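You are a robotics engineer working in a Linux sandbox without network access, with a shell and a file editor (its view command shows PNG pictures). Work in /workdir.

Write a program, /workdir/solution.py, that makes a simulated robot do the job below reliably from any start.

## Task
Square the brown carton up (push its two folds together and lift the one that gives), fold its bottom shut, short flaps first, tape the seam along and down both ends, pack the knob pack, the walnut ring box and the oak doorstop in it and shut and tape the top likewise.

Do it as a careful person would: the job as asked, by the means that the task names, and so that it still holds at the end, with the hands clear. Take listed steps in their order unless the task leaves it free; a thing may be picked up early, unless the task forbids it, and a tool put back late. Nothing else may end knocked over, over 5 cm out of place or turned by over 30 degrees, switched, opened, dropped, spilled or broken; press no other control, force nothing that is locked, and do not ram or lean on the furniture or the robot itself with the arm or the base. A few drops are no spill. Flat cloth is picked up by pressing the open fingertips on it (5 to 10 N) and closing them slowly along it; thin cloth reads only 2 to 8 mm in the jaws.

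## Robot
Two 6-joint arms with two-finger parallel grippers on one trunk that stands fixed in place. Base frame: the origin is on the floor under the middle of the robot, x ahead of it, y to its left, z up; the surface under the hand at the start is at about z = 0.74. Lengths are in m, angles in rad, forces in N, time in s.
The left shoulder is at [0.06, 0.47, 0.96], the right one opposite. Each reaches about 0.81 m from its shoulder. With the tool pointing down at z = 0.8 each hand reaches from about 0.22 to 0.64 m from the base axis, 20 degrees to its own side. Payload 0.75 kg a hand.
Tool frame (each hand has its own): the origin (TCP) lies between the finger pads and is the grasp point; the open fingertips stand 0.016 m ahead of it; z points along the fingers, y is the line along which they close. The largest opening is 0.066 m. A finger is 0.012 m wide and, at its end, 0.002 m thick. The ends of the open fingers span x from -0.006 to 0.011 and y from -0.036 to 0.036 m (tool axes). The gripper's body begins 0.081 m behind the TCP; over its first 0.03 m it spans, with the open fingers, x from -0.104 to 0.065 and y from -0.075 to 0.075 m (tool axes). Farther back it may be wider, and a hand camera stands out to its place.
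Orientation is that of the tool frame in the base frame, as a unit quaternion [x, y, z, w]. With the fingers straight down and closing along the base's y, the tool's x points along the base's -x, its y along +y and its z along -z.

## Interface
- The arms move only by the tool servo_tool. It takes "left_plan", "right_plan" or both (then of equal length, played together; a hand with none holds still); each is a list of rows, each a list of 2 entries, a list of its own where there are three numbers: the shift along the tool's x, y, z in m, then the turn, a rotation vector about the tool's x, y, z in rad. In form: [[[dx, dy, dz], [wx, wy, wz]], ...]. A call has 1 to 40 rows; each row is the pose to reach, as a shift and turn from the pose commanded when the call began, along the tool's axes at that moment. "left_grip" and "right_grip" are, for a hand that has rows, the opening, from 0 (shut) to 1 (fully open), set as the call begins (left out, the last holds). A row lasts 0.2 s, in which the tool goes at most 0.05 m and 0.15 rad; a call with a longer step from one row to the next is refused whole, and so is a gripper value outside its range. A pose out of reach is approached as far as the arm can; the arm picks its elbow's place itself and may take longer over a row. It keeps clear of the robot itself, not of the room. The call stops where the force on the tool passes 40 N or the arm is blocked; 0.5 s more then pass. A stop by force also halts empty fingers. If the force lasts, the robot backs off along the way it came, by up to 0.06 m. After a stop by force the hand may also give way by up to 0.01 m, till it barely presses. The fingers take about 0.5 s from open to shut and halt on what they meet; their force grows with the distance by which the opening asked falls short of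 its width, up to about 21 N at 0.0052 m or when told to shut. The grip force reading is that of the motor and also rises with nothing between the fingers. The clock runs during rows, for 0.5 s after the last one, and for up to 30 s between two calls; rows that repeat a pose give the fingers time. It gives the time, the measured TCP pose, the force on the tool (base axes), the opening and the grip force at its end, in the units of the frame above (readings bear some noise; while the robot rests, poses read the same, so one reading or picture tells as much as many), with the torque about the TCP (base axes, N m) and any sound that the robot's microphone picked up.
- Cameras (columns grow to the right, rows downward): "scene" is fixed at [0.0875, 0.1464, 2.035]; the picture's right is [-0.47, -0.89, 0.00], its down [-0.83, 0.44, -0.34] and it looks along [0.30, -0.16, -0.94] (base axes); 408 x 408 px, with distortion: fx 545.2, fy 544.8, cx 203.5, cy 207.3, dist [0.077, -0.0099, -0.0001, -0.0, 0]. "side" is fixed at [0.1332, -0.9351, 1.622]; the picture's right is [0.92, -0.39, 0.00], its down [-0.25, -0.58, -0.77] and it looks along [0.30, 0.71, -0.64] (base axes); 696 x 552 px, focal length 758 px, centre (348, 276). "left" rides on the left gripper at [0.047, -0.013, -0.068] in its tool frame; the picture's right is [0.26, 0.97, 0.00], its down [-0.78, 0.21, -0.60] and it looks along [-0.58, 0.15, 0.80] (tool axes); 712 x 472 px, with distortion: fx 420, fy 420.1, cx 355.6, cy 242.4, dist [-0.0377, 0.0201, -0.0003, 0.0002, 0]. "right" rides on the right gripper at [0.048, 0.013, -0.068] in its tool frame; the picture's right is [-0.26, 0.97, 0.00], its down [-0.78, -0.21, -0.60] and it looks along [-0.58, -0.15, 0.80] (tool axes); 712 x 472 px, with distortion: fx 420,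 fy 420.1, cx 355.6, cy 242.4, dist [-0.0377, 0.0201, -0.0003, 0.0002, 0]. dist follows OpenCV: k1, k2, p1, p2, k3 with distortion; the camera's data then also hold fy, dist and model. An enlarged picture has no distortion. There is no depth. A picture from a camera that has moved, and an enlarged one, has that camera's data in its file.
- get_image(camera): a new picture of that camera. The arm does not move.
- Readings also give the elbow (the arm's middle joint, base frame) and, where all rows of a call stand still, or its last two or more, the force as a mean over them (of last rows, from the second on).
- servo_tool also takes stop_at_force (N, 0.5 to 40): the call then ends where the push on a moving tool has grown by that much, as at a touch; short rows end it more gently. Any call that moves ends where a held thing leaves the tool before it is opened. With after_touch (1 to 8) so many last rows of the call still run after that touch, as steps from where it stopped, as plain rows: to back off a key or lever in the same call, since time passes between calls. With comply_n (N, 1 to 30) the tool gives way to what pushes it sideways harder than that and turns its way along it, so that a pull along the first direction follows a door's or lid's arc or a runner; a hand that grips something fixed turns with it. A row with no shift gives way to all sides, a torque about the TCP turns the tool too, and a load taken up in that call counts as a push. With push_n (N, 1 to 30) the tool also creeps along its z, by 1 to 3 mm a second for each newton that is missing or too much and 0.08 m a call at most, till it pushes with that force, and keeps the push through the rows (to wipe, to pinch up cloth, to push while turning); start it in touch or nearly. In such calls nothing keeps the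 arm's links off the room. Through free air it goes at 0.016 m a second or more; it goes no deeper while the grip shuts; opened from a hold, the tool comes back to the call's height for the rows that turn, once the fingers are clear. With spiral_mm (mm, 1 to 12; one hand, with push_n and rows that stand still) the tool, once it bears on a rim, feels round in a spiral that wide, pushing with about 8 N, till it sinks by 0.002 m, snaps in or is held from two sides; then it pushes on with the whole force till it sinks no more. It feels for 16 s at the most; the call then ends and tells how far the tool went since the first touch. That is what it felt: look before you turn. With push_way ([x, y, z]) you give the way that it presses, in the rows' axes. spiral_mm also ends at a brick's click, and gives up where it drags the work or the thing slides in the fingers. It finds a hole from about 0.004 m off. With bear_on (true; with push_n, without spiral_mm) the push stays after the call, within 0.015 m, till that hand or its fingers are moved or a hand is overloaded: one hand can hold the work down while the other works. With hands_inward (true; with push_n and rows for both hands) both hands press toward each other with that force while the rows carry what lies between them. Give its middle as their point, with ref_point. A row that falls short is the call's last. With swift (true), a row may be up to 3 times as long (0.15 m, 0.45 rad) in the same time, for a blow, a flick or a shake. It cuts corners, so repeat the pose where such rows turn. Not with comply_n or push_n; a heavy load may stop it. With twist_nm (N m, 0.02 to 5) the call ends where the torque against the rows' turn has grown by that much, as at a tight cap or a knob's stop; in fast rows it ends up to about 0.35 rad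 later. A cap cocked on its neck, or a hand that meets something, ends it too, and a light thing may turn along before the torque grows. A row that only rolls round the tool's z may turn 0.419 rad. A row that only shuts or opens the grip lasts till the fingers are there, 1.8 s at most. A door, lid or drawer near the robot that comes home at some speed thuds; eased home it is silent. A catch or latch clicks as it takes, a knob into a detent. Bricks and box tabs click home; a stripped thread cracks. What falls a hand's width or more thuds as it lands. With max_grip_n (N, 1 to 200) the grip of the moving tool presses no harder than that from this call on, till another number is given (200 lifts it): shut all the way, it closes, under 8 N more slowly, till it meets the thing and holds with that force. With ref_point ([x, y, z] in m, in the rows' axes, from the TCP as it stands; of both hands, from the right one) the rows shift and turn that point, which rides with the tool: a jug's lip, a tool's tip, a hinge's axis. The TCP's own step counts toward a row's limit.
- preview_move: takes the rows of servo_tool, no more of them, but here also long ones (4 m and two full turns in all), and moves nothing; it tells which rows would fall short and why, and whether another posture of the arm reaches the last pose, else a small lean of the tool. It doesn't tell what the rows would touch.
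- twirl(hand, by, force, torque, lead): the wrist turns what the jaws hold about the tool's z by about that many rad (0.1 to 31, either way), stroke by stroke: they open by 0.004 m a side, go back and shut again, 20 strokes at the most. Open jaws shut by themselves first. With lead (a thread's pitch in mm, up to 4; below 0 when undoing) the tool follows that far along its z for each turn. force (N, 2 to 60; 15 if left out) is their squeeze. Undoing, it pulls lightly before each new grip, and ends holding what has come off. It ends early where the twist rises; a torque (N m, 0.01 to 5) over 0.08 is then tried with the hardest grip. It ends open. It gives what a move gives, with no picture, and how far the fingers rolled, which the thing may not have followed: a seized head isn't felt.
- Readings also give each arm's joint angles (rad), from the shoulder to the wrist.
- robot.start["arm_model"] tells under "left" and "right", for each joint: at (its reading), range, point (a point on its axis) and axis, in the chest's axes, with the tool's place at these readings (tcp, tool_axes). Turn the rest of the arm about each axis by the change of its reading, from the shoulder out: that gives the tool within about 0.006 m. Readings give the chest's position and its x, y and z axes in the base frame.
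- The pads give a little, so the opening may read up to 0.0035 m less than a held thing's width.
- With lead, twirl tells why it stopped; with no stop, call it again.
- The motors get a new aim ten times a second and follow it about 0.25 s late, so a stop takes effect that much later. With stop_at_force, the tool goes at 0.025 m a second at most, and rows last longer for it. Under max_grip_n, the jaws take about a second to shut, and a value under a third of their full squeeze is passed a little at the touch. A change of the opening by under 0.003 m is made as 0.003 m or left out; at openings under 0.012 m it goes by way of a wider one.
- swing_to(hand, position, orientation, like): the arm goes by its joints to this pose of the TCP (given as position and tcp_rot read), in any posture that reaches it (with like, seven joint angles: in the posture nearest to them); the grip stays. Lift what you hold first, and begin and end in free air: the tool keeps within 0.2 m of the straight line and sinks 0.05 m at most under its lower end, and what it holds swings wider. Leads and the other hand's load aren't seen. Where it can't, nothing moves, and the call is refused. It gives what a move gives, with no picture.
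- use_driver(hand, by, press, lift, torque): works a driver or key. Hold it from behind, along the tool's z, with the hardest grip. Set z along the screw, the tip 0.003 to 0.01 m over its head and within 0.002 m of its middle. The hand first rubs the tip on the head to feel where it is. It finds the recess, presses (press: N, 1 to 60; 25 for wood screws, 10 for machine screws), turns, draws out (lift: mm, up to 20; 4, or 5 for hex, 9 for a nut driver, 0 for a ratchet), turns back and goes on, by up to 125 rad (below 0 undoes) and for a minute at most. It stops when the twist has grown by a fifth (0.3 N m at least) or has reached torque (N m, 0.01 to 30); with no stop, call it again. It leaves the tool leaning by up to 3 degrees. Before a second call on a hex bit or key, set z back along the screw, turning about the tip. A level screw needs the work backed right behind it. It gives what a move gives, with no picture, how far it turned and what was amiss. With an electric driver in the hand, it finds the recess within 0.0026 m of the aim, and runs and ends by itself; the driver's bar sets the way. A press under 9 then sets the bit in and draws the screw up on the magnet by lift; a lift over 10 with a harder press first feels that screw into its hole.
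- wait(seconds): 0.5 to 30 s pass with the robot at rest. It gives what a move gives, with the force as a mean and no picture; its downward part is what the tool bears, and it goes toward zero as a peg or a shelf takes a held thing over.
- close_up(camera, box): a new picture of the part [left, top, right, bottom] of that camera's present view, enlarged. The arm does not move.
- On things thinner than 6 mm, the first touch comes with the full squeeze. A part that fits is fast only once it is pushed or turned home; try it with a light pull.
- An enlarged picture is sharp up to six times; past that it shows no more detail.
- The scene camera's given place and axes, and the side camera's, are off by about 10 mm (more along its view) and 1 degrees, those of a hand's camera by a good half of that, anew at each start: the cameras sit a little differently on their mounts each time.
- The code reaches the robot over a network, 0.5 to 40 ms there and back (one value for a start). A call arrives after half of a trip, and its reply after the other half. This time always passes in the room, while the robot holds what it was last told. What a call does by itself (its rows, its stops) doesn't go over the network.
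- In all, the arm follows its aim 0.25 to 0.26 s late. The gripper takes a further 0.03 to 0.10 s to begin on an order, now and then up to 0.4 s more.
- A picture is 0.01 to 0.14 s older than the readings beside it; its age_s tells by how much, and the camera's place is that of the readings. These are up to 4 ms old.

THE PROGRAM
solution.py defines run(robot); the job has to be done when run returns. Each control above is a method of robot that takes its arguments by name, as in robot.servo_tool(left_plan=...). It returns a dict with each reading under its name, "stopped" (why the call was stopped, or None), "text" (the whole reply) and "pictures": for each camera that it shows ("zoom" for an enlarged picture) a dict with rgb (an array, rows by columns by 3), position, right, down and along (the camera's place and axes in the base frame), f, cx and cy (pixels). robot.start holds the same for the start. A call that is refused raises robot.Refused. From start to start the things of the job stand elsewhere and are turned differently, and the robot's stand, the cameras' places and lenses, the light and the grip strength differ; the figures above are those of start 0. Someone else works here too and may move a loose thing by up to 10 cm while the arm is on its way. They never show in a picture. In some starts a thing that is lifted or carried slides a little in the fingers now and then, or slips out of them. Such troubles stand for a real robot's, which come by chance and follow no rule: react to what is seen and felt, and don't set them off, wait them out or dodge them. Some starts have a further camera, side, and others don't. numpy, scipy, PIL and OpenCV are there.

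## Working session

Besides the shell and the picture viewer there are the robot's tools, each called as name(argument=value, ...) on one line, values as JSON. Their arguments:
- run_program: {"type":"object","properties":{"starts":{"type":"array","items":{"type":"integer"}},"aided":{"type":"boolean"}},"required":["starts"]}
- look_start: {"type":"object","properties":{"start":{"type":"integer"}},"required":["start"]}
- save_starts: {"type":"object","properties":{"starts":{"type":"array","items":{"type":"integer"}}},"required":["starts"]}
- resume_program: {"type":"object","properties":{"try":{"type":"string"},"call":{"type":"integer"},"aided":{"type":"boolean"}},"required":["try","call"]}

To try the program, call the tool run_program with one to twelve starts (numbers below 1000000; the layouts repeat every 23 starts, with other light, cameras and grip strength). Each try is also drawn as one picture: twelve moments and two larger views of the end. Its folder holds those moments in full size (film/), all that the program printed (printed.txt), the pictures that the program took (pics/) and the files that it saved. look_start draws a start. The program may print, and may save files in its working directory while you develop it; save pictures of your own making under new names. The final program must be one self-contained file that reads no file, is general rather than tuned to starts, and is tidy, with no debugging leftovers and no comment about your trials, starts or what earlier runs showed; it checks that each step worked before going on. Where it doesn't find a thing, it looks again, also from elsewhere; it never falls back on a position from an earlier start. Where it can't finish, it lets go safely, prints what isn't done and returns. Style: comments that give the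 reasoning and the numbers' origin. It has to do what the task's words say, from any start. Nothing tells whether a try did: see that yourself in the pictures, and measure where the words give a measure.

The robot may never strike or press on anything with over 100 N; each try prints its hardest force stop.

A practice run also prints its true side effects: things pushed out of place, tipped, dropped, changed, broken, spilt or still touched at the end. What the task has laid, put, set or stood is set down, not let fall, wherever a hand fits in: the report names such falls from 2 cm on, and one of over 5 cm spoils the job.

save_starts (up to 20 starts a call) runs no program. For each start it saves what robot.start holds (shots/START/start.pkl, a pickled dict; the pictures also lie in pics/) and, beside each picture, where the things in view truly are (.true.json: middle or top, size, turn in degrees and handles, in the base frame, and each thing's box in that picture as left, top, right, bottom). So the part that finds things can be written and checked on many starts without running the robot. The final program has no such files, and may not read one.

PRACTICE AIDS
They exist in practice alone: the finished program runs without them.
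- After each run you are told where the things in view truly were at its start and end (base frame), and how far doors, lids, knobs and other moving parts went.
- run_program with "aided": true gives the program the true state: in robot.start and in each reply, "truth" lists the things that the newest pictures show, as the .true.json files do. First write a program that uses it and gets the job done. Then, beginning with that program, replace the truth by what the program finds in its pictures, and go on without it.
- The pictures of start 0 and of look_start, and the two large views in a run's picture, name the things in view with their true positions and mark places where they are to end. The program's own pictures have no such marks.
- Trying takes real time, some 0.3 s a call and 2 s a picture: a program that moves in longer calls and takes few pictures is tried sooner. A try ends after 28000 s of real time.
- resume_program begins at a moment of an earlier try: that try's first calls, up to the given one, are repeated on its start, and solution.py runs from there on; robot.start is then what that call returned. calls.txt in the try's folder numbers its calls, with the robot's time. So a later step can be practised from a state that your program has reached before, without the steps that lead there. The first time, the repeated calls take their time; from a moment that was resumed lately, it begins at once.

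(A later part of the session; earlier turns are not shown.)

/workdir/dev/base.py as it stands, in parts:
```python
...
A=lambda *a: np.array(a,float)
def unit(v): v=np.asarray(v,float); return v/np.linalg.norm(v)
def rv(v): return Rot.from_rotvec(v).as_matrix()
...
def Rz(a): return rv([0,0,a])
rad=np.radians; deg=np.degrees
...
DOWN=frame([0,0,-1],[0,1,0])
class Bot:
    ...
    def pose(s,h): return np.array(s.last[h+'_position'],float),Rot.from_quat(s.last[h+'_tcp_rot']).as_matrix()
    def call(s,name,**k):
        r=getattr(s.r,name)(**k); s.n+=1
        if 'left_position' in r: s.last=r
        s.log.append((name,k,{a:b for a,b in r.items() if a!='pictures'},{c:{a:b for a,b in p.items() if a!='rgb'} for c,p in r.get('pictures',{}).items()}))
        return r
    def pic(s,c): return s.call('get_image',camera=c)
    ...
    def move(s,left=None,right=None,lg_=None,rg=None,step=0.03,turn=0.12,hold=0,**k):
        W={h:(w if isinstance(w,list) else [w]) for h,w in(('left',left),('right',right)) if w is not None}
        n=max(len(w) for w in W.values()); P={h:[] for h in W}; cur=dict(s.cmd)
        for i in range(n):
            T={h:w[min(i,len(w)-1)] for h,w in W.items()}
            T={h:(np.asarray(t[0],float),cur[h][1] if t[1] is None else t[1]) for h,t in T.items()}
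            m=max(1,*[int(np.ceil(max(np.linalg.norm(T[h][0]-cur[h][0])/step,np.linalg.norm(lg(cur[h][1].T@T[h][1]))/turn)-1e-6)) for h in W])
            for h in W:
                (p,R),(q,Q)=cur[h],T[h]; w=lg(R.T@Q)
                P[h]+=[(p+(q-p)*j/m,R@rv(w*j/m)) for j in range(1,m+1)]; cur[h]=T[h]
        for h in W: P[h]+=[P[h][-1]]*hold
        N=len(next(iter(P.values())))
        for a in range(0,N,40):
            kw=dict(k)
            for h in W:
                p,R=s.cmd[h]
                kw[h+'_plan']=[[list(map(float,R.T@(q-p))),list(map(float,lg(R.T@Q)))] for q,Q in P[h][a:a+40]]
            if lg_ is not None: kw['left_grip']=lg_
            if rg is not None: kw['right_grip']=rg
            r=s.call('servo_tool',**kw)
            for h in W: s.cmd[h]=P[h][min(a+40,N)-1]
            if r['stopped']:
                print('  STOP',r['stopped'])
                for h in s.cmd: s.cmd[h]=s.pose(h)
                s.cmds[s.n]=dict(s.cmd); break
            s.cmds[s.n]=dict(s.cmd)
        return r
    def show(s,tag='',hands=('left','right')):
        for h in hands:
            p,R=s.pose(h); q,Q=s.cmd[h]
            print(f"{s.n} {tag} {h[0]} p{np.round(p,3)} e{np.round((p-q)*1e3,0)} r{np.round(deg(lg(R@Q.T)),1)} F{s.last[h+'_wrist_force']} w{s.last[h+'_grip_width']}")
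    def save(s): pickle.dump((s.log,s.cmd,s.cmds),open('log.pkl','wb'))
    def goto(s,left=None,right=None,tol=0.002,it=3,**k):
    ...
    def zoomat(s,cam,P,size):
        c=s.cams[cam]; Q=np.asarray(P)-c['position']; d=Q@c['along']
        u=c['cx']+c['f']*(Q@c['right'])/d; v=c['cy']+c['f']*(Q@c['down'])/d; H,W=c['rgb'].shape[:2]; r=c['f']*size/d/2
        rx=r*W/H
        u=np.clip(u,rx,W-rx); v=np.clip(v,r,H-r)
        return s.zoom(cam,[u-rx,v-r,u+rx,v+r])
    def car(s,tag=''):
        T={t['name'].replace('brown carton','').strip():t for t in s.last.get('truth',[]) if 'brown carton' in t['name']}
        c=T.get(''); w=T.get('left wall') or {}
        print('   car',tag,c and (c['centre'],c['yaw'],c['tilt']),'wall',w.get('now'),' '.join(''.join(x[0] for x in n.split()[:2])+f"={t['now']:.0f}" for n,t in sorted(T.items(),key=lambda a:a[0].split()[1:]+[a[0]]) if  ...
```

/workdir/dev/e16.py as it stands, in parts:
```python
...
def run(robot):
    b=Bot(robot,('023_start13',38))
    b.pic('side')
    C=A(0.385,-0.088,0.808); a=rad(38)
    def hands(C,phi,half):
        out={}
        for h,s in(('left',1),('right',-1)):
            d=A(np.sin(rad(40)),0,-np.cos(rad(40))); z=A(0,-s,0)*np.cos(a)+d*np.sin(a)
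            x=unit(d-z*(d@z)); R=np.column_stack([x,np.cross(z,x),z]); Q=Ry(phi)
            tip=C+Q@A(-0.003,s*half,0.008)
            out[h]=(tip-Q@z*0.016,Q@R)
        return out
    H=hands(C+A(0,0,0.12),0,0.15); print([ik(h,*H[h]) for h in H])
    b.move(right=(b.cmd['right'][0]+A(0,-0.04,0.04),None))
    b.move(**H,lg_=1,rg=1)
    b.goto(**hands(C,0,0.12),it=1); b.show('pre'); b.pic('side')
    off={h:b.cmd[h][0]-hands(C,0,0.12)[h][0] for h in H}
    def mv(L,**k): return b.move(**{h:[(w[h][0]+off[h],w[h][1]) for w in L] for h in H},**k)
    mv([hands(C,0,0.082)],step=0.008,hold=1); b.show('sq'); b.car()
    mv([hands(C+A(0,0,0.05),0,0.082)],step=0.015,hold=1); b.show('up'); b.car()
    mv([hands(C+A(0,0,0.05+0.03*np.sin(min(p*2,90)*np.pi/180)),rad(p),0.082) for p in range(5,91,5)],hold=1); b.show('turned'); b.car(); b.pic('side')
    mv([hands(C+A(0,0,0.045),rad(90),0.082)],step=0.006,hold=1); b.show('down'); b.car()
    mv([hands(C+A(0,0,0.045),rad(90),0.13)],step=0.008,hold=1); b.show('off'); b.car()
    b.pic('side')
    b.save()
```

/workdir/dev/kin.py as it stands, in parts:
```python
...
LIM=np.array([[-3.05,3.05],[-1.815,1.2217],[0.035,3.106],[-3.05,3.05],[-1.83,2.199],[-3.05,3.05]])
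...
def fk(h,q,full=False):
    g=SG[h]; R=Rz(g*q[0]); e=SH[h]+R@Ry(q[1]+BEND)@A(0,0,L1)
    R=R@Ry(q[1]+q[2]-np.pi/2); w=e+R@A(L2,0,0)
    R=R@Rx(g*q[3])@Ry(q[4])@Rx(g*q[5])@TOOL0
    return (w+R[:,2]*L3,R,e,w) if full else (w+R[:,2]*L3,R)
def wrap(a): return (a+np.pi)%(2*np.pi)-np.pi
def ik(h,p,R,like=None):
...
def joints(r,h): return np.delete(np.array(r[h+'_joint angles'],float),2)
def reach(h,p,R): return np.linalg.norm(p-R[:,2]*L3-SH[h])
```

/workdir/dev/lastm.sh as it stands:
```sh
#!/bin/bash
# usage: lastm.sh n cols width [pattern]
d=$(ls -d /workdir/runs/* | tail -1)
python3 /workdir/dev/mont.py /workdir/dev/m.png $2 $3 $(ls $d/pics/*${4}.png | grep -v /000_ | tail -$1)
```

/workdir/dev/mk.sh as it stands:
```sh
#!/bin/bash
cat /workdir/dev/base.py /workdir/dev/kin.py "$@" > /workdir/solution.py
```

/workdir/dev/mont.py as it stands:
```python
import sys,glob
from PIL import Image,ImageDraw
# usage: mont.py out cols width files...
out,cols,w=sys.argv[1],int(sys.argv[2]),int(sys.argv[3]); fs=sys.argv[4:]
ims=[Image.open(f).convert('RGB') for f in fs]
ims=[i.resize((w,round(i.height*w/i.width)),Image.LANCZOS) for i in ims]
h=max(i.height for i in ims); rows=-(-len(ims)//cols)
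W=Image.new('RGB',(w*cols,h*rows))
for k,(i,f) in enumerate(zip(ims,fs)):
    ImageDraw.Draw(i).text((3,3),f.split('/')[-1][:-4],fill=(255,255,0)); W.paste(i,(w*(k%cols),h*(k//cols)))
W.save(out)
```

View /workdir/dev/m.png

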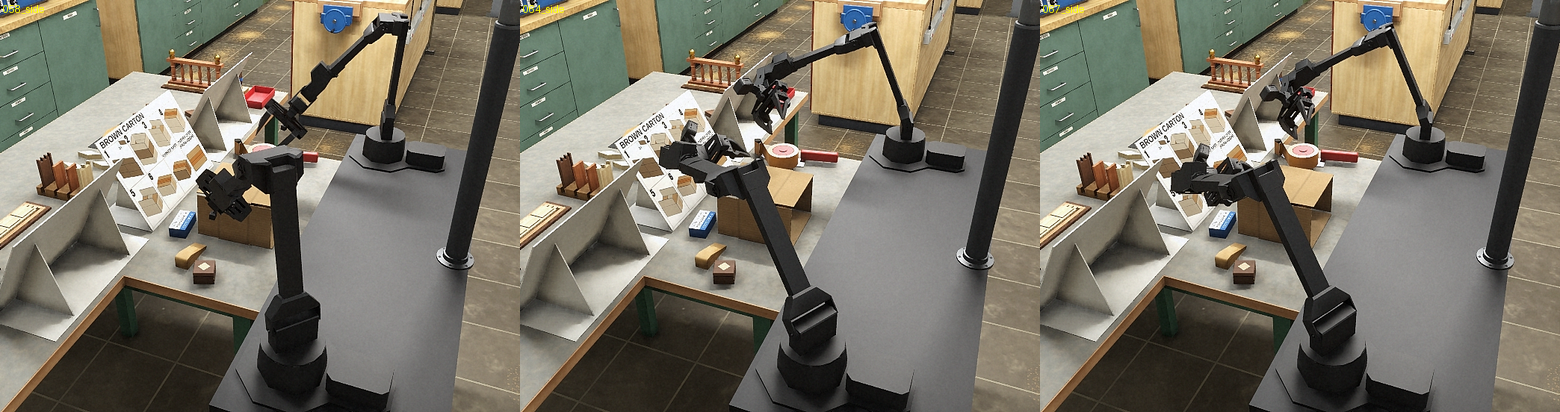

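```bash
cd /workdir; cat > dev/txt.py <<'EOF'
import pickle,sys,glob,re
d=sorted(glob.glob('/workdir/runs/*'))[-1] if len(sys.argv)<2 or sys.argv[1]=='-' else '/workdir/runs/'+sys.argv[1]
L=pickle.load(open(d+'/log.pkl','rb'))[0]
for i,(n,k,r,p) in enumerate(L):
    t=[l for l in r.get('text','').split('\n') if l and not re.match(r'(left_|right_|time_s|chest|truth)',l)]
    if n in('get_image','close_up'): continue
    print(i,n,len(k.get('left_plan',k.get('right_plan',[]))),' | '.join(t)[:400])
EOF
python3 dev/txt.py | head -8; python3 -c "
import pickle
L=pickle.load(open('runs/024_start13/log.pkl','rb'))[0]
for i in (2,3,4): print(L[i][2]['left_joint angles'],L[i][2]['right_joint angles'],L[i][2]['left_position'],list(L[i][2]))
"
```

```text
1 servo_tool 2 right joints allow a turn about the tool's z of: [4.887, -1.222]
2 servo_tool 7 left hand out of reach, approached as far as the arm can: row 7 (row 7: joint 6 at its end (1 is at the shoulder); short by 0.009 m and 0.052 rad) | left joints allow a turn about the tool's z of: [0.0, -6.109] | right joints allow a turn about the tool's z of: [6.109, 0.0]
3 servo_tool 6 left hand out of reach, approached as far as the arm can: row 1 (row 1: joint 6 at its end (1 is at the shoulder); short by 0.021 m and 0.0 rad) | right hand out of reach, approached as far as the arm can: row 1 (row 1: joint 6 at its end (1 is at the shoulder); short by 0.023 m and 0.0 rad) | left joints allow a turn about the tool's z of: [0.0, -6.109] | right joints allow a turn about the tool'
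4 servo_tool 6 left hand out of reach, approached as far as the arm can: row 1 (row 1: joint 6 at its end (1 is at the shoulder); short by 0.019 m and 0.017 rad) | right hand out of reach, approached as far as the arm can: row 1 (row 1: joint 6 at its end (1 is at the shoulder); short by 0.023 m and 0.017 rad) | left joints allow a turn about the tool's z of: [0.0, -6.109] | right joints allow a turn about the t
6 servo_tool 6 left joints allow a turn about the tool's z of: [0.175, -5.934] | right joints allow a turn about the tool's z of: [5.934, 0.0]
7 servo_tool 5 left joints allow a turn about the tool's z of: [0.698, -5.236] | right joints allow a turn about the tool's z of: [5.76, -0.349]
8 servo_tool 19 left joints allow a turn about the tool's z of: [2.269, -3.665] | right joints allow a turn about the tool's z of: [4.014, -1.92]
10 servo_tool 7 left joints allow a turn about the tool's z of: [2.269, -3.84] | right joints allow a turn about the tool's z of: [4.014, -1.92]
[0.757, 0.159, 0.0, 2.142, 2.075, 0.372, -3.058] [0.25, -0.038, 0.0, 2.442, 1.71, 0.73, -3.06] [0.3736, 0.0858, 0.9484] ['stopped', 'text', 'time_s', 'left_position', 'left_tcp_rot', 'left_wrist_force', 'left_torque', 'left_grip_width', 'left_grasp_force', 'left_joint angles', 'left_elbow', 'left hand out of reach, approached as far as the arm can', 'right_position', 'right_tcp_rot', 'right_wrist_force', 'right_torque', 'right_grip_width', 'right_grasp_force', 'right_joint angles', 'right_elbow', "left joints allow a turn about the tool's z of", "right joints allow a turn about the tool's z of", 'chest position', 'chest axes', 'truth']
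[0.757, 0.171, 0.0, 2.133, 2.059, 0.37, -3.053] [0.25, -0.038, 0.0, 2.442, 1.716, 0.733, -3.065] [0.3748, 0.0842, 0.9455] ['stopped', 'text', 'time_s', 'left_position', 'left_tcp_rot', 'left_wrist_force', 'left_torque', 'left_grip_width', 'left_grasp_force', 'left_joint angles', 'left_elbow', 'left hand out of reach, approached as far as the arm can', 'right_position', 'right_tcp_rot', 'right_wrist_force', 'right_torque', 'right_grip_width', 'right_grasp_force', 'right_joint angles', 'right_elbow', 'right hand out of reach, approached as far as the arm can', "left joints allow a turn about the tool's z of", "right joints allow a turn about the tool's z of", 'chest position', 'chest axes', 'truth']
[0.763, 0.19, 0.0, 2.128, 2.091, 0.368, -3.075] [0.251, -0.038, 0.0, 2.443, 1.714, 0.733, -3.065] [0.3753, 0.0818, 0.939] ['stopped', 'text', 'time_s', 'left_position', 'left_tcp_rot', 'left_wrist_force', 'left_torque', 'left_grip_width', 'left_grasp_force', 'left_joint angles', 'left_elbow', 'left hand out of reach, approached as far as the arm can', 'right_position', 'right_tcp_rot', 'right_wrist_force', 'right_torque', 'right_grip_width', 'right_grasp_force', 'right_joint angles', 'right_elbow', 'right hand out of reach, approached as far as the arm can', "left joints allow a turn about the tool's z of", "right joints allow a turn about the tool's z of", 'chest position', 'chest axes', 'truth']
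```

```bash
cd /workdir; cat >> dev/kin.py <<'EOF'
def ikn(h,p,R,like):
    "both wrist branches, the one nearest to like (no wrapping past the limits)"
    a=ik(h,p,R)
    if a is None: return None
    b=a.copy(); b[3]=wrap(b[3]+np.pi); b[4]=-b[4]; b[5]=wrap(b[5]+np.pi)
    S=[s for s in(a,b) if np.all(s>LIM[:,0]) and np.all(s<LIM[:,1])]
    return min(S,key=lambda s:np.abs(s-like).sum()) if S else None
def jmove(b,left=None,right=None,like=None,**k):
    T={h:t for h,t in(('left',left),('right',right)) if t is not None}; Q={}
    for h,t in T.items():
        q0=ik(h,*b.cmd[h],like=joints(b.last,h)); q1=ikn(h,*t,like=np.zeros(6) if like is None else like[h]); Q[h]=(q0,q1)
        assert q1 is not None,('unreachable',h,reach(h,*t))
    n=max(2,int(max(np.abs(q[1]-q[0]).max() for q in Q.values())/0.1))
    return b.move(**{h:[fk(h,q0+(q1-q0)*i/n) for i in range(1,n+1)] for h,(q0,q1) in Q.items()},step=0.045,turn=0.14,**k)
EOF
python3 - <<'EOF'
import re
s=open('/workdir/dev/base.py').read()
s=s.replace("""            if r['stopped']:
                print('  STOP'""","""            for key in r:
                if 'out of reach' in key: print('  REACH',key[:5],str(r[key])[:150]); s.cmd[key.split()[0]]=s.pose(key.split()[0])
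            if r['stopped']:
                print('  STOP'""")
open('/workdir/dev/base.py','w').write(s)
s=open('/workdir/dev/e16.py').read()
s=s.replace("b.move(**H,lg_=1,rg=1)","jmove(b,**H,lg_=1,rg=1); print(joints(b.last,'left'),joints(b.last,'right'))").replace("; print([ik(h,*H[h]) for h in H])","")
open('/workdir/dev/e16.py','w').write(s)
EOF
dev/mk.sh dev/e16.py
```

```text
(no output)
```

resume_program(try="023_start13", call=38, aided=true)

```text
start 13: the program ran to its end; ended at 69 s after 13 calls; force stops 0; side effects: none; picture: runs/025_start13/film.png
truly, at the start (base frame, m): brown carton middle [0.39, -0.09, 0.742], turned -90.0 degrees; knob pack middle [0.55, 0.005, 0.756], turned 97.0 degrees; brown carton inside top [0.348, -0.09, 0.808], turned -90.0 degrees; walnut ring box middle [0.393, 0.183, 0.759], turned 20.0 degrees; oak doorstop middle [0.466, 0.117, 0.757], turned 88.0 degrees; brown carton front bottom flap middle [0.309, -0.09, 0.742], turned to 0.0 degrees (shut 90.0, open 0.0); brown carton left bottom flap middle [0.313, -0.06, 0.748], turned to 0.0 degrees (shut 90.0, open 0.0); brown carton back bottom flap middle [0.309, -0.22, 0.75], turned to 0.0 degrees (shut 90.0, open 0.0); brown carton left wall middle [0.39, -0.06, 0.748], turned to 2.0 degrees (shut 90.0, open 0.0); brown carton back wall middle [0.39, -0.22, 0.75], turned to 178.0 degrees (shut 90.0, open 0.0); brown carton left top flap middle [0.467, -0.06, 0.748], turned to 0.0 degrees (shut 90.0, open 0.0); brown carton front top flap middle [0.471, -0.09, 0.742], turned to 0.0 degrees (shut 90.0, open 0.0); brown carton back top flap middle [0.471, -0.22, 0.75], turned to 0.0 degrees (shut 90.0, open 0.0); red tape gun middle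 [0.434, -0.461, 0.769], turned 10.0 degrees; carton leaflet middle [0.719, -0.155, 0.873], turned -90.0 degrees
truly, at the end (base frame, m): brown carton middle [0.391, -0.064, 0.742], turned -99.0 degrees; knob pack middle [0.55, 0.005, 0.756], turned 97.0 degrees; walnut ring box middle [0.393, 0.183, 0.759], turned 20.0 degrees; oak doorstop middle [0.466, 0.117, 0.757], turned 88.0 degrees; brown carton left wall middle [0.404, 0.015, 0.807], turned to 75.1 degrees (shut 90.0, open 0.0); brown carton right wall middle [0.372, -0.176, 0.806], turned to 75.1 degrees (shut 90.0, open 0.0); brown carton right top flap middle [0.449, -0.189, 0.806], turned to 0.0 degrees (shut 90.0, open 0.0); brown carton left bottom flap middle [0.328, 0.027, 0.807], turned to 0.0 degrees (shut 90.0, open 0.0); brown carton left top flap middle [0.481, 0.002, 0.807], turned to 0.0 degrees (shut 90.0, open 0.0); brown carton back wall middle [0.386, -0.097, 0.871], turned to 104.9 degrees (shut 90.0, open 0.0); brown carton right bottom flap middle [0.296, -0.163, 0.806], turned to 0.9 degrees (shut 90.0, open 0.0); brown carton back top flap middle [0.466, -0.11, 0.871], turned to 0.0 degrees (shut 90.0, open 0.0); brown carton back bottom flap middle [0.305, -0.084, 0.871], turned to 0.0 degrees (shut 90.0, open 0.0); brown carton front bottom flap middle [0.311, -0.051, 0.742], turned to 0.0 degrees (shut 90.0, open 0.0); red tape gun middle [0.434, -0.461, 0.769], turned 10.0 degrees; carton leaflet middle [0.719, -0.155, 0.873], turned -90.0 degrees
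truly, parts that move: brown carton front bottom flap turns from 90 (shut) to 0 (open) degrees: 0 at the start, 0 to 0 on the way, 0 at the end; brown carton left bottom flap turns from 90 (shut) to 0 (open) degrees: 0 at the start, 0 to 0 on the way, 0 at the end; brown carton back bottom flap turns from 90 (shut) to 0 (open) degrees: 0 at the start, 0 to 0 on the way, 0 at the end; brown carton left wall turns from 90 (shut) to 0 (open) degrees: 2 at the start, 2 to 84.9 on the way, 75.1 at the end; brown carton back wall turns from 90 (shut) to 0 (open) degrees: 178 at the start, 95.1 to 178 on the way, 104.9 at the end; brown carton left top flap turns from 90 (shut) to 0 (open) degrees: 0 at the start, 0 to 0 on the way, 0 at the end; brown carton front top flap turns from 90 (shut) to 0 (open) degrees: 0 at the start, 0 to 1.1 on the way, 1.1 at the end; brown carton back top flap turns from 90 (shut) to 0 (open) degrees: 0 at the start, 0 to 0 on the way, 0 at the end
[ 0.785  0.183  2.124 -0.867 -0.354 -0.14 ] [ 0.253 -0.04   2.461 -1.365 -0.735 -0.002]
43 pre l p[0.376 0.044 0.824] e[1. 2. 3.] r[-0.1  0.3  0.3] F[-3.0, 4.1, 2.3] w0.0657
43 pre r p[ 0.375 -0.218  0.823] e[-2.  3.  2.] r[ 0.6  0.3 -0.1] F[-3.1, 0.1, 2.7] w0.0657
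45 sq l p[0.378 0.008 0.823] e[3. 5. 1.] r[0.3 0.1 0.3] F[-2.3, 5.9, 2.2] w0.0657
45 sq r p[ 0.378 -0.186  0.823] e[ 2. -3.  3.] r[ 0.3  0.1 -0.7] F[-2.4, -3.3, 1.6] w0.0657
   car  ([0.386, -0.085, 0.783], -85.0, 26) wall 56.4 bb=0 fb=0 lb=0 rb=1 bt=0 ft=0 lt=0 rt=-0
46 up l p[0.378 0.006 0.864] e[ 3.  3. -8.] r[0.8 0.3 0.3] F[0.6, -0.9, -3.9] w0.0657
46 up r p[ 0.38  -0.184  0.87 ] e[ 4. -1. -1.] r[ 0.2 -0.  -0.5] F[4.3, -0.2, -3.9] w0.0657
   car  ([0.385, -0.081, 0.787], -86.0, 29) wall 54.4 bb=0 fb=0 lb=0 rb=1 bt=0 ft=0 lt=0 rt=-0
47 turned l p[0.402 0.004 0.9  ] e[2. 1. 4.] r[-0.6 -0.8 -0.1] F[-4.5, 4.7, 3.0] w0.0657
47 turned r p[ 0.398 -0.183  0.894] e[-3.  0. -0.] r[ 0.2 -0.2  0.7] F[-6.3, -2.7, 0.6] w0.0657
   car  ([0.386, -0.052, 0.783], -106.0, 26) wall 46.0 bb=0 fb=0 lb=0 rb=1 bt=0 ft=1 lt=0 rt=-0
49 down l p[0.401 0.005 0.863] e[2. 1. 2.] r[0.3 0.2 0.2] F[-4.5, 4.5, 2.4] w0.0657
49 down r p[ 0.398 -0.182  0.861] e[-3.  1.  2.] r[0.1 0.5 0.4] F[-4.7, -2.4, 1.8] w0.0657
   car  ([0.376, -0.06, 0.785], -110.0, 27) wall 46.2 bb=0 fb=0 lb=0 rb=1 bt=0 ft=1 lt=0 rt=-0
50 off l p[0.399 0.048 0.853] e[-1. -3. -7.] r[ 0.3  0.8 -0.1] F[5.2, -3.8, -2.9] w0.0657
50 off r p[ 0.401 -0.226  0.855] e[-0.  5. -5.] r[0.4 0.7 0.1] F[5.4, 0.9, -2.4] w0.0657
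   car  ([0.391, -0.064, 0.742], -99.0, 0) wall 75.1 bb=0 fb=0 lb=0 rb=1 bt=0 ft=1 lt=0 rt=0
```

```bash
cd /workdir; dev/lastm.sh 3 3 520
```

```text
(no output)
```

View /workdir/dev/m.png

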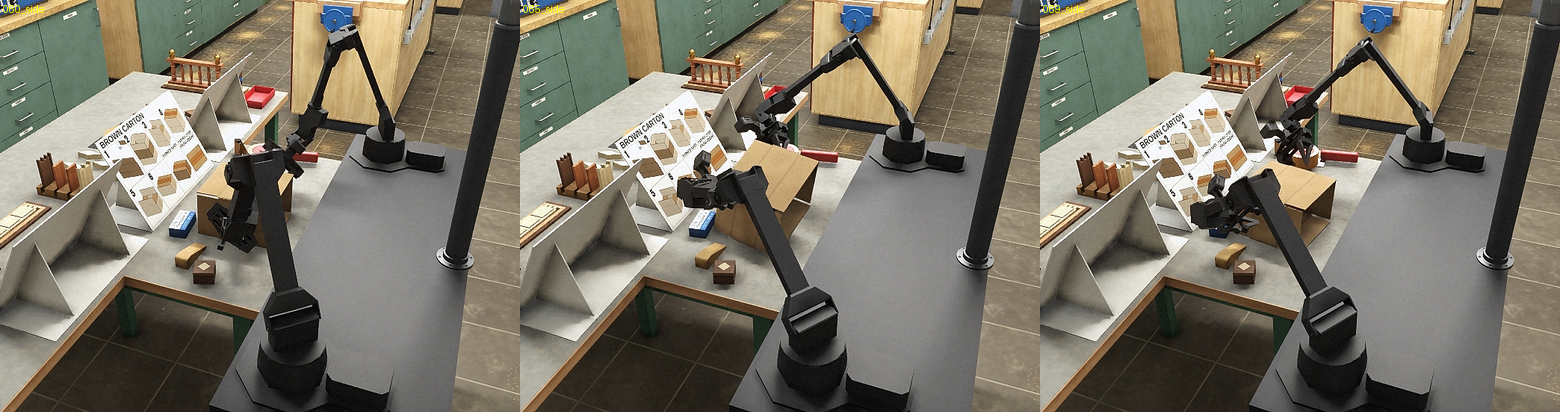

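```bash
cd /workdir; cat > dev/e17.py <<'EOF'
START=13
def run(robot):
    b=Bot(robot,('025_start13',44))
    b.zoomat('side',(0.385,-0.09,0.82),0.4); b.car()
    for i in range(9):
        b.move(left=(b.cmd['left'][0]+A(0,-0.004,0),None),right=(b.cmd['right'][0]+A(0,0.004,0),None),step=0.008); b.car(np.round([b.pose('left')[0][1],b.pose('right')[0][1]],3))
        if i in(3,5): b.pic('left'); b.pic('right'); b.zoomat('side',(0.385,-0.09,0.82),0.4)
    b.save()
EOF
dev/mk.sh dev/e17.py
```

```text
(no output)
```

resume_program(try="025_start13", call=44, aided=true)

```text
start 13: the program ran to its end; ended at 64 s after 16 calls; force stops 0; side effects: parcel right is still touched; parcel left is still touched; parcel back bottom is still touched; parcel right bottom is still touched; picture: runs/026_start13/film.png
truly, at the start (base frame, m): brown carton middle [0.39, -0.09, 0.742], turned -90.0 degrees; knob pack middle [0.55, 0.005, 0.756], turned 97.0 degrees; brown carton inside top [0.348, -0.09, 0.808], turned -90.0 degrees; walnut ring box middle [0.393, 0.183, 0.759], turned 20.0 degrees; oak doorstop middle [0.466, 0.117, 0.757], turned 88.0 degrees; brown carton front bottom flap middle [0.309, -0.09, 0.742], turned to 0.0 degrees (shut 90.0, open 0.0); brown carton left bottom flap middle [0.313, -0.06, 0.748], turned to 0.0 degrees (shut 90.0, open 0.0); brown carton back bottom flap middle [0.309, -0.22, 0.75], turned to 0.0 degrees (shut 90.0, open 0.0); brown carton left wall middle [0.39, -0.06, 0.748], turned to 2.0 degrees (shut 90.0, open 0.0); brown carton back wall middle [0.39, -0.22, 0.75], turned to 178.0 degrees (shut 90.0, open 0.0); brown carton left top flap middle [0.467, -0.06, 0.748], turned to 0.0 degrees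 (shut 90.0, open 0.0); brown carton front top flap middle [0.471, -0.09, 0.742], turned to 0.0 degrees (shut 90.0, open 0.0); brown carton back top flap middle [0.471, -0.22, 0.75], turned to 0.0 degrees (shut 90.0, open 0.0); red tape gun middle [0.434, -0.461, 0.769], turned 10.0 degrees; carton leaflet middle [0.719, -0.155, 0.873], turned -90.0 degrees
truly, at the end (base frame, m): brown carton middle [0.395, -0.082, 0.774], turned -83.0 degrees; knob pack middle [0.55, 0.005, 0.756], turned 97.0 degrees; walnut ring box middle [0.393, 0.183, 0.759], turned 20.0 degrees; oak doorstop middle [0.466, 0.117, 0.757], turned 88.0 degrees; brown carton left wall middle [0.386, -0.002, 0.808], turned to 60.2 degrees (shut 90.0, open 0.0); brown carton right wall middle [0.408, -0.182, 0.873], turned to 60.2 degrees (shut 90.0, open 0.0); brown carton right bottom flap middle [0.331, -0.191, 0.873], turned to 0.6 degrees (shut 90.0, open 0.0); brown carton left bottom flap middle [0.309, -0.011, 0.808], turned to 0.0 degrees (shut 90.0, open 0.0); brown carton left top flap middle [0.463, 0.008, 0.808], turned to 0.0 degrees (shut 90.0, open 0.0); brown carton right top flap middle [0.484, -0.173, 0.873], turned to -0.0 degrees (shut 90.0, open 0.0); brown carton back wall middle [0.398, -0.102, 0.906], turned to 119.8 degrees (shut 90.0, open 0.0); brown carton front bottom flap middle [0.315, -0.092, 0.774], turned to 0.0 degrees (shut 90.0, open 0.0); brown carton back bottom flap middle [0.317, -0.112, 0.906], turned to -0.0 degrees (shut 90.0, open 0.0); brown carton front top flap middle [0.476, -0.072, 0.774], turned to 0.1 degrees (shut 90.0, open 0.0); brown carton back top flap middle [0.479, -0.092, 0.906], turned to 0.0 degrees (shut 90.0, open 0.0); red tape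 gun middle [0.434, -0.461, 0.769], turned 10.0 degrees
truly, parts that move: brown carton front bottom flap turns from 90 (shut) to 0 (open) degrees: 0 at the start, 0 to 0 on the way, 0 at the end; brown carton left bottom flap turns from 90 (shut) to 0 (open) degrees: 0 at the start, 0 to 0 on the way, 0 at the end; brown carton back bottom flap turns from 90 (shut) to 0 (open) degrees: 0 at the start, 0 to 0 on the way, -0 at the end; brown carton left wall turns from 90 (shut) to 0 (open) degrees: 2 at the start, 2 to 84.9 on the way, 60.2 at the end; brown carton back wall turns from 90 (shut) to 0 (open) degrees: 178 at the start, 95.1 to 178 on the way, 119.8 at the end; brown carton left top flap turns from 90 (shut) to 0 (open) degrees: 0 at the start, 0 to 0 on the way, 0 at the end; brown carton front top flap turns from 90 (shut) to 0 (open) degrees: 0 at the start, 0 to 0.1 on the way, 0.1 at the end; brown carton back top flap turns from 90 (shut) to 0 (open) degrees: 0 at the start, 0 to 0 on the way, 0 at the end
   car  ([0.385, -0.082, 0.742], -89.0, 0) wall 84.9 bb=0 fb=0 lb=0 rb=-0 bt=0 ft=0 lt=0 rt=-0
   car [ 0.04  -0.217] ([0.385, -0.082, 0.742], -89.0, 0) wall 84.9 bb=0 fb=0 lb=0 rb=-0 bt=0 ft=0 lt=0 rt=-0
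   car [ 0.036 -0.213] ([0.385, -0.082, 0.742], -89.0, 0) wall 84.9 bb=0 fb=0 lb=0 rb=-0 bt=0 ft=0 lt=0 rt=-0
   car [ 0.031 -0.209] ([0.385, -0.082, 0.742], -89.0, 0) wall 84.9 bb=0 fb=0 lb=0 rb=-0 bt=0 ft=0 lt=0 rt=-0
   car [ 0.028 -0.205] ([0.385, -0.082, 0.742], -89.0, 0) wall 84.9 bb=0 fb=0 lb=0 rb=-0 bt=0 ft=0 lt=0 rt=-0
   car [ 0.024 -0.201] ([0.386, -0.082, 0.742], -89.0, 0) wall 84.9 bb=0 fb=0 lb=0 rb=-0 bt=0 ft=0 lt=0 rt=-0
   car [ 0.023 -0.2  ] ([0.387, -0.082, 0.742], -88.0, 0) wall 84.9 bb=0 fb=0 lb=0 rb=-0 bt=0 ft=0 lt=0 rt=-0
   car [ 0.022 -0.199] ([0.384, -0.086, 0.75], -90.0, 5) wall 82.2 bb=0 fb=0 lb=0 rb=-0 bt=0 ft=0 lt=0 rt=-0
   car [ 0.014 -0.192] ([0.392, -0.083, 0.771], -84.0, 18) wall 63.8 bb=0 fb=0 lb=0 rb=-0 bt=0 ft=0 lt=0 rt=-0
   car [ 0.012 -0.19 ] ([0.395, -0.082, 0.774], -83.0, 20) wall 60.2 bb=-0 fb=0 lb=0 rb=1 bt=0 ft=0 lt=0 rt=-0
```

```bash
cd /workdir; dev/lastm.sh 6 3 520
```

```text
(no output)
```

View /workdir/dev/m.png

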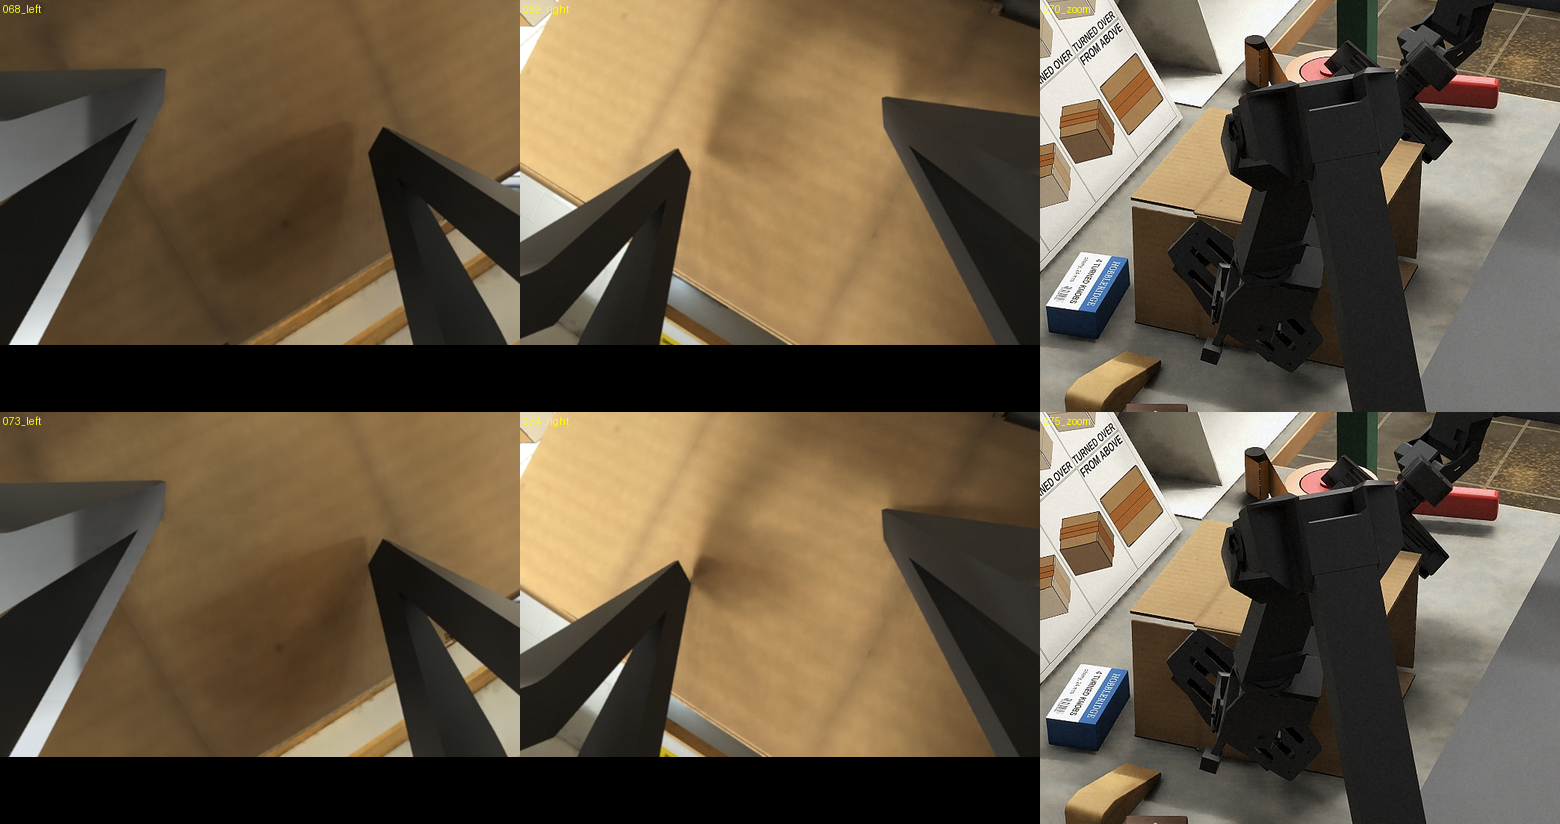

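```bash
cd /workdir; cat > dev/e18.py <<'EOF'
START=13
def run(robot):
    b=Bot(robot)
    b.pic('side')
    for lean,g in ((0,1),(38,1),(-30,1),(0,0)):
        c=b.T('brown carton')['centre']
        R=rv([rad(-lean),0,0])@Rz(rad(90))@DOWN
        tip=A(c[0],c[1]-0.16,0.752)
        P=lambda d:(tip+A(*d)-R[:,2]*0.016,R)
        jmove(b,right=P((0,0,0.06)),rg=g)
        b.goto(right=P((0,0,0.02)),it=1); off=b.cmd['right'][0]-P((0,0,0.02))[0]
        b.move(right=P(off+A(0,0,-0.008)),step=0.006,hold=1); b.show(f'lean {lean} x{np.round(R[:,0],1)}',['right']); print(b.T('brown carton')['centre'])
        b.move(right=P(off+A(0,-0.03 if lean else 0.03,-0.008)),step=0.006,hold=1); b.show('drag',['right']); print(b.T('brown carton')['centre'])
        b.move(right=(b.pose('right')[0]+A(0,0,0.05),None))
    b.save()
EOF
dev/mk.sh dev/e18.py
```

```text
(no output)
```

run_program(starts=[13], aided=true)

```text
start 13: the program ran to its end; ended at 38 s after 25 calls; force stops 0; side effects: none; picture: runs/027_start13/film.png
truly, at the start (base frame, m): brown carton middle [0.39, -0.09, 0.742], turned -90.0 degrees; knob pack middle [0.55, 0.005, 0.756], turned 97.0 degrees; brown carton inside top [0.348, -0.09, 0.808], turned -90.0 degrees; walnut ring box middle [0.393, 0.183, 0.759], turned 20.0 degrees; oak doorstop middle [0.466, 0.117, 0.757], turned 88.0 degrees; brown carton front bottom flap middle [0.309, -0.09, 0.742], turned to 0.0 degrees (shut 90.0, open 0.0); brown carton left bottom flap middle [0.313, -0.06, 0.748], turned to 0.0 degrees (shut 90.0, open 0.0); brown carton back bottom flap middle [0.309, -0.22, 0.75], turned to 0.0 degrees (shut 90.0, open 0.0); brown carton left wall middle [0.39, -0.06, 0.748], turned to 2.0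 degrees (shut 90.0, open 0.0); brown carton back wall middle [0.39, -0.22, 0.75], turned to 178.0 degrees (shut 90.0, open 0.0); brown carton left top flap middle [0.467, -0.06, 0.748], turned to 0.0 degrees (shut 90.0, open 0.0); brown carton front top flap middle [0.471, -0.09, 0.742], turned to 0.0 degrees (shut 90.0, open 0.0); brown carton back top flap middle [0.471, -0.22, 0.75], turned to 0.0 degrees (shut 90.0, open 0.0); red tape gun middle [0.434, -0.461, 0.769], turned 10.0 degrees; carton leaflet middle [0.719, -0.155, 0.873], turned -90.0 degrees
truly, at the end (base frame, m): brown carton middle [0.406, -0.088, 0.742], turned -94.0 degrees; knob pack middle [0.55, 0.005, 0.756], turned 97.0 degrees; brown carton inside top [0.364, -0.085, 0.808], turned -94.0 degrees; walnut ring box middle [0.393, 0.183, 0.759], turned 20.0 degrees; oak doorstop middle [0.466, 0.117, 0.757], turned 88.0 degrees; brown carton back wall middle [0.397, -0.218, 0.75], turned to 178.0 degrees (shut 90.0, open 0.0); brown carton back top flap middle [0.478, -0.223, 0.75], turned to 0.0 degrees (shut 90.0, open 0.0); brown carton back bottom flap middle [0.316, -0.212, 0.75], turned to 0.0 degrees (shut 90.0, open 0.0); brown carton front top flap middle [0.487, -0.094, 0.742], turned to 0.0 degrees (shut 90.0, open 0.0); brown carton front bottom flap middle [0.325, -0.082, 0.742], turned to 0.0 degrees (shut 90.0, open 0.0); brown carton left wall middle [0.408, -0.058, 0.748], turned to 2.0 degrees (shut 90.0, open 0.0); brown carton left top flap middle [0.485, -0.063, 0.748], turned to 0.0 degrees (shut 90.0, open 0.0); brown carton left bottom flap middle [0.331, -0.053, 0.748], turned to 0.0 degrees (shut 90.0, open 0.0); red tape gun middle [0.434, -0.461, 0.769], turned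 10.0 degrees; carton leaflet middle [0.719, -0.155, 0.873], turned -90.0 degrees
truly, parts that move: brown carton front bottom flap turns from 90 (shut) to 0 (open) degrees: 0 at the start, 0 to 0 on the way, 0 at the end; brown carton left bottom flap turns from 90 (shut) to 0 (open) degrees: 0 at the start, 0 to 0 on the way, 0 at the end; brown carton back bottom flap turns from 90 (shut) to 0 (open) degrees: 0 at the start, 0 to 0 on the way, 0 at the end; brown carton left wall turns from 90 (shut) to 0 (open) degrees: 2 at the start, 2 to 2 on the way, 2 at the end; brown carton back wall turns from 90 (shut) to 0 (open) degrees: 178 at the start, 178 to 178 on the way, 178 at the end; brown carton left top flap turns from 90 (shut) to 0 (open) degrees: 0 at the start, 0 to 0 on the way, 0 at the end; brown carton front top flap turns from 90 (shut) to 0 (open) degrees: 0 at the start, 0 to 0 on the way, 0 at the end; brown carton back top flap turns from 90 (shut) to 0 (open) degrees: 0 at the start, 0 to 0 on the way, 0 at the end
5 lean 0 x[-0. -1.  0.] r p[ 0.391 -0.25   0.766] e[ 3.  6. 11.] r[ 0.6 -0.4  0.2] F[-3.2, -2.3, 16.6] w0.0661
[0.39, -0.09, 0.745]
6 drag r p[ 0.397 -0.233  0.766] e[ 9. -7. 12.] r[ 0.2 -0.5 -0.5] F[-2.5, -9.8, 20.1] w0.0661
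[0.399, -0.074, 0.745]
11 lean 38 x[-0.  -0.8  0.6] r p[ 0.399 -0.225  0.764] e[-0. -0. 10.] r[-0.3  0.3 -0.3] F[-7.9, -6.4, 14.5] w0.0661
[0.399, -0.074, 0.745]
12 drag r p[ 0.399 -0.235  0.765] e[-0. 19. 11.] r[ 1.4 -1.   1.6] F[2.8, 9.6, 13.8] w0.0661
[0.399, -0.084, 0.745]
17 lean -30 x[-0.  -0.9 -0.5] r p[ 0.397 -0.256  0.767] e[ 4.  7. 14.] r[ 1.5 -0.7  0.1] F[-8.3, -6.4, 23.6] w0.0657
[0.398, -0.089, 0.745]
18 drag r p[ 0.399 -0.27   0.767] e[ 5. 23. 14.] r[ 2.4 -0.9  0.4] F[1.4, 7.7, 14.1] w0.0661
[0.397, -0.101, 0.745]
23 lean 0 x[-0. -1.  0.] r p[ 0.399 -0.266  0.766] e[ 4.  4. 10.] r[ 0.7 -0.4 -0.1] F[-2.3, -1.9, 14.9] w0.0
[0.398, -0.107, 0.745]
24 drag r p[ 0.405 -0.248  0.766] e[10. -8. 11.] r[ 0.5 -0.6 -1.3] F[-4.9, -10.0, 16.4] w0.0
[0.406, -0.09, 0.745]
```

```bash
cd /workdir; cat > dev/e19.py <<'EOF'
START=13
def run(robot):
    b=Bot(robot,('025_start13',44))
    b.pic('side')
    C=A(0.385,-0.088,0.808); a=rad(42)
    def hands(C,half):
        out={}
        for h,s in(('left',1),('right',-1)):
            d=A(0,0,-1); z=A(0,-s,0)*np.cos(a)+d*np.sin(a)
            x=unit(d-z*(d@z)); R=np.column_stack([x,np.cross(z,x),z])
            out[h]=(C+A(0,s*half,0)-z*0.016,R)
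        return out
    b.goto(**hands(C,0.125),it=2); b.show('pre'); b.car()
    def both(dy,dz,**k): b.move(left=(b.cmd['left'][0]+A(0,-dy,dz),None),right=(b.cmd['right'][0]+A(0,dy,dz),None),**k); b.car(np.round([b.pose('left')[0][1:],b.pose('right')[0][1:]],3).ravel())
    both(0.02,0,step=0.008)
    for i in range(5): both(0.004,0,step=0.008)
    b.show('sq')
    both(0,0.04,step=0.01)
    b.call('wait',seconds=3); b.car(); b.show('up')
    b.save()
EOF
dev/mk.sh dev/e19.py
```

```text
(no output)
```

resume_program(try="025_start13", call=44, aided=true)

```text
start 13: the program ran to its end; ended at 70 s after 11 calls; force stops 0; side effects: parcel right is still touched; parcel left is still touched; picture: runs/028_start13/film.png
truly, at the start (base frame, m): brown carton middle [0.39, -0.09, 0.742], turned -90.0 degrees; knob pack middle [0.55, 0.005, 0.756], turned 97.0 degrees; brown carton inside top [0.348, -0.09, 0.808], turned -90.0 degrees; walnut ring box middle [0.393, 0.183, 0.759], turned 20.0 degrees; oak doorstop middle [0.466, 0.117, 0.757], turned 88.0 degrees; brown carton front bottom flap middle [0.309, -0.09, 0.742], turned to 0.0 degrees (shut 90.0, open 0.0); brown carton left bottom flap middle [0.313, -0.06, 0.748], turned to 0.0 degrees (shut 90.0, open 0.0); brown carton back bottom flap middle [0.309, -0.22, 0.75], turned to 0.0 degrees (shut 90.0, open 0.0); brown carton left wall middle [0.39, -0.06, 0.748], turned to 2.0 degrees (shut 90.0, open 0.0); brown carton back wall middle [0.39, -0.22, 0.75], turned to 178.0 degrees (shut 90.0, open 0.0); brown carton left top flap middle [0.467, -0.06, 0.748], turned to 0.0 degrees (shut 90.0, open 0.0); brown carton front top flap middle [0.471, -0.09, 0.742], turned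 to 0.0 degrees (shut 90.0, open 0.0); brown carton back top flap middle [0.471, -0.22, 0.75], turned to 0.0 degrees (shut 90.0, open 0.0); red tape gun middle [0.434, -0.461, 0.769], turned 10.0 degrees; carton leaflet middle [0.719, -0.155, 0.873], turned -90.0 degrees
truly, at the end (base frame, m): brown carton middle [0.382, -0.072, 0.767], turned -92.0 degrees; knob pack middle [0.55, 0.005, 0.756], turned 97.0 degrees; walnut ring box middle [0.393, 0.183, 0.759], turned 20.0 degrees; oak doorstop middle [0.466, 0.117, 0.757], turned 88.0 degrees; brown carton right wall middle [0.378, -0.181, 0.857], turned to 59.8 degrees (shut 90.0, open 0.0); brown carton left wall middle [0.385, 0.005, 0.807], turned to 59.8 degrees (shut 90.0, open 0.0); brown carton right top flap middle [0.455, -0.184, 0.857], turned to -0.0 degrees (shut 90.0, open 0.0); brown carton left top flap middle [0.462, 0.003, 0.807], turned to 0.0 degrees (shut 90.0, open 0.0); brown carton right bottom flap middle [0.3, -0.178, 0.857], turned to -0.0 degrees (shut 90.0, open 0.0); brown carton left bottom flap middle [0.307, 0.008, 0.807], turned to 0.0 degrees (shut 90.0, open 0.0); brown carton back wall middle [0.381, -0.104, 0.897], turned to 120.2 degrees (shut 90.0, open 0.0); brown carton back top flap middle [0.462, -0.106, 0.897], turned to 0.0 degrees (shut 90.0, open 0.0); brown carton back bottom flap middle [0.299, -0.101, 0.897], turned to 0.0 degrees (shut 90.0, open 0.0); brown carton front top flap middle [0.463, -0.075, 0.767], turned to 0.1 degrees (shut 90.0, open 0.0); brown carton front bottom flap middle [0.301, -0.069, 0.767], turned to 0.0 degrees (shut 90.0, open 0.0); red tape gun middle [0.434, -0.461, 0.769], turned 10.0 degrees
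truly, parts that move: brown carton front bottom flap turns from 90 (shut) to 0 (open) degrees: 0 at the start, 0 to 0 on the way, 0 at the end; brown carton left bottom flap turns from 90 (shut) to 0 (open) degrees: 0 at the start, 0 to 0 on the way, 0 at the end; brown carton back bottom flap turns from 90 (shut) to 0 (open) degrees: 0 at the start, 0 to 0 on the way, 0 at the end; brown carton left wall turns from 90 (shut) to 0 (open) degrees: 2 at the start, 2 to 84.9 on the way, 59.8 at the end; brown carton back wall turns from 90 (shut) to 0 (open) degrees: 178 at the start, 95.1 to 178 on the way, 120.2 at the end; brown carton left top flap turns from 90 (shut) to 0 (open) degrees: 0 at the start, 0 to 0 on the way, 0 at the end; brown carton front top flap turns from 90 (shut) to 0 (open) degrees: 0 at the start, 0 to 0.1 on the way, 0.1 at the end; brown carton back top flap turns from 90 (shut) to 0 (open) degrees: 0 at the start, 0 to 0 on the way, 0 at the end
47 pre l p[0.385 0.049 0.819] e[-3. -1.  3.] r[ 0.2 -0.1 -0.1] F[-2.7, 1.7, 1.9] w0.0657
47 pre r p[ 0.385 -0.225  0.82 ] e[-3.  4.  4.] r[ 0.7 -0.   0.4] F[-3.8, -0.5, 2.4] w0.0657
   car  ([0.385, -0.082, 0.742], -89.0, 0) wall 84.9 bb=0 fb=0 lb=0 rb=-0 bt=0 lt=0 rt=-0
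   car [ 0.032  0.819 -0.21   0.819] ([0.385, -0.082, 0.742], -89.0, 0) wall 84.9 bb=0 fb=0 lb=0 rb=-0 bt=0 lt=0 rt=-0
   car [ 0.028  0.819 -0.206  0.818] ([0.385, -0.082, 0.742], -89.0, 0) wall 84.9 bb=0 fb=0 lb=0 rb=-0 bt=0 lt=0 rt=-0
   car [ 0.024  0.818 -0.202  0.819] ([0.385, -0.082, 0.742], -89.0, 0) wall 84.1 bb=0 fb=0 lb=0 rb=-0 bt=0 lt=0 rt=-0
   car [ 0.023  0.818 -0.201  0.818] ([0.384, -0.082, 0.742], -91.0, 0) wall 83.9 bb=0 fb=0 lb=0 rb=-0 bt=0 lt=0 rt=-0
   car [ 0.02   0.818 -0.197  0.818] ([0.382, -0.08, 0.756], -92.0, 9) wall 71.5 bb=0 fb=0 lb=0 rb=-0 bt=0 lt=0 rt=-0
   car [ 0.014  0.818 -0.192  0.818] ([0.382, -0.078, 0.765], -92.0, 14) wall 60.5 bb=0 fb=0 lb=0 rb=-0 bt=0 lt=0 rt=-0
53 sq l p[0.392 0.014 0.818] e[4. 5. 2.] r[-0.  -0.3  0.3] F[-3.4, 4.2, 2.8] w0.0657
53 sq r p[ 0.388 -0.192  0.818] e[ 0. -2.  1.] r[ 0.2 -0.1  0. ] F[-3.1, -3.9, 2.2] w0.0657
   car [ 0.015  0.844 -0.192  0.848] ([0.382, -0.072, 0.767], -92.0, 15) wall 60.2 bb=0 fb=0 lb=0 rb=-0 bt=0 lt=0 rt=-0
   car  ([0.382, -0.072, 0.767], -92.0, 16) wall 59.8 bb=0 fb=0 lb=0 rb=-0 bt=0 lt=0 rt=-0
55 up l p[0.389 0.014 0.845] e[  1.   4. -12.] r[0.8 0.6 0.2] F[-0.4, 1.7, -1.8] w0.0657
55 up r p[ 0.386 -0.192  0.85 ] e[-1. -2. -7.] r[-0.1  0.9 -0.2] F[-0.4, -0.8, -3.5] w0.0657
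```

```bash
cd /workdir; sed -i 's/b.goto(\*\*hands(C,0.125),it=2)/b.goto(**hands(C,0.125),it=2,lg_=0,rg=0)/; s/a=rad(42)/a=rad(20)/; s/C=A(0.385,-0.088,0.808)/C=A(0.385,-0.09,0.84)/' dev/e19.py; dev/mk.sh dev/e19.py
```

```text
(no output)
```

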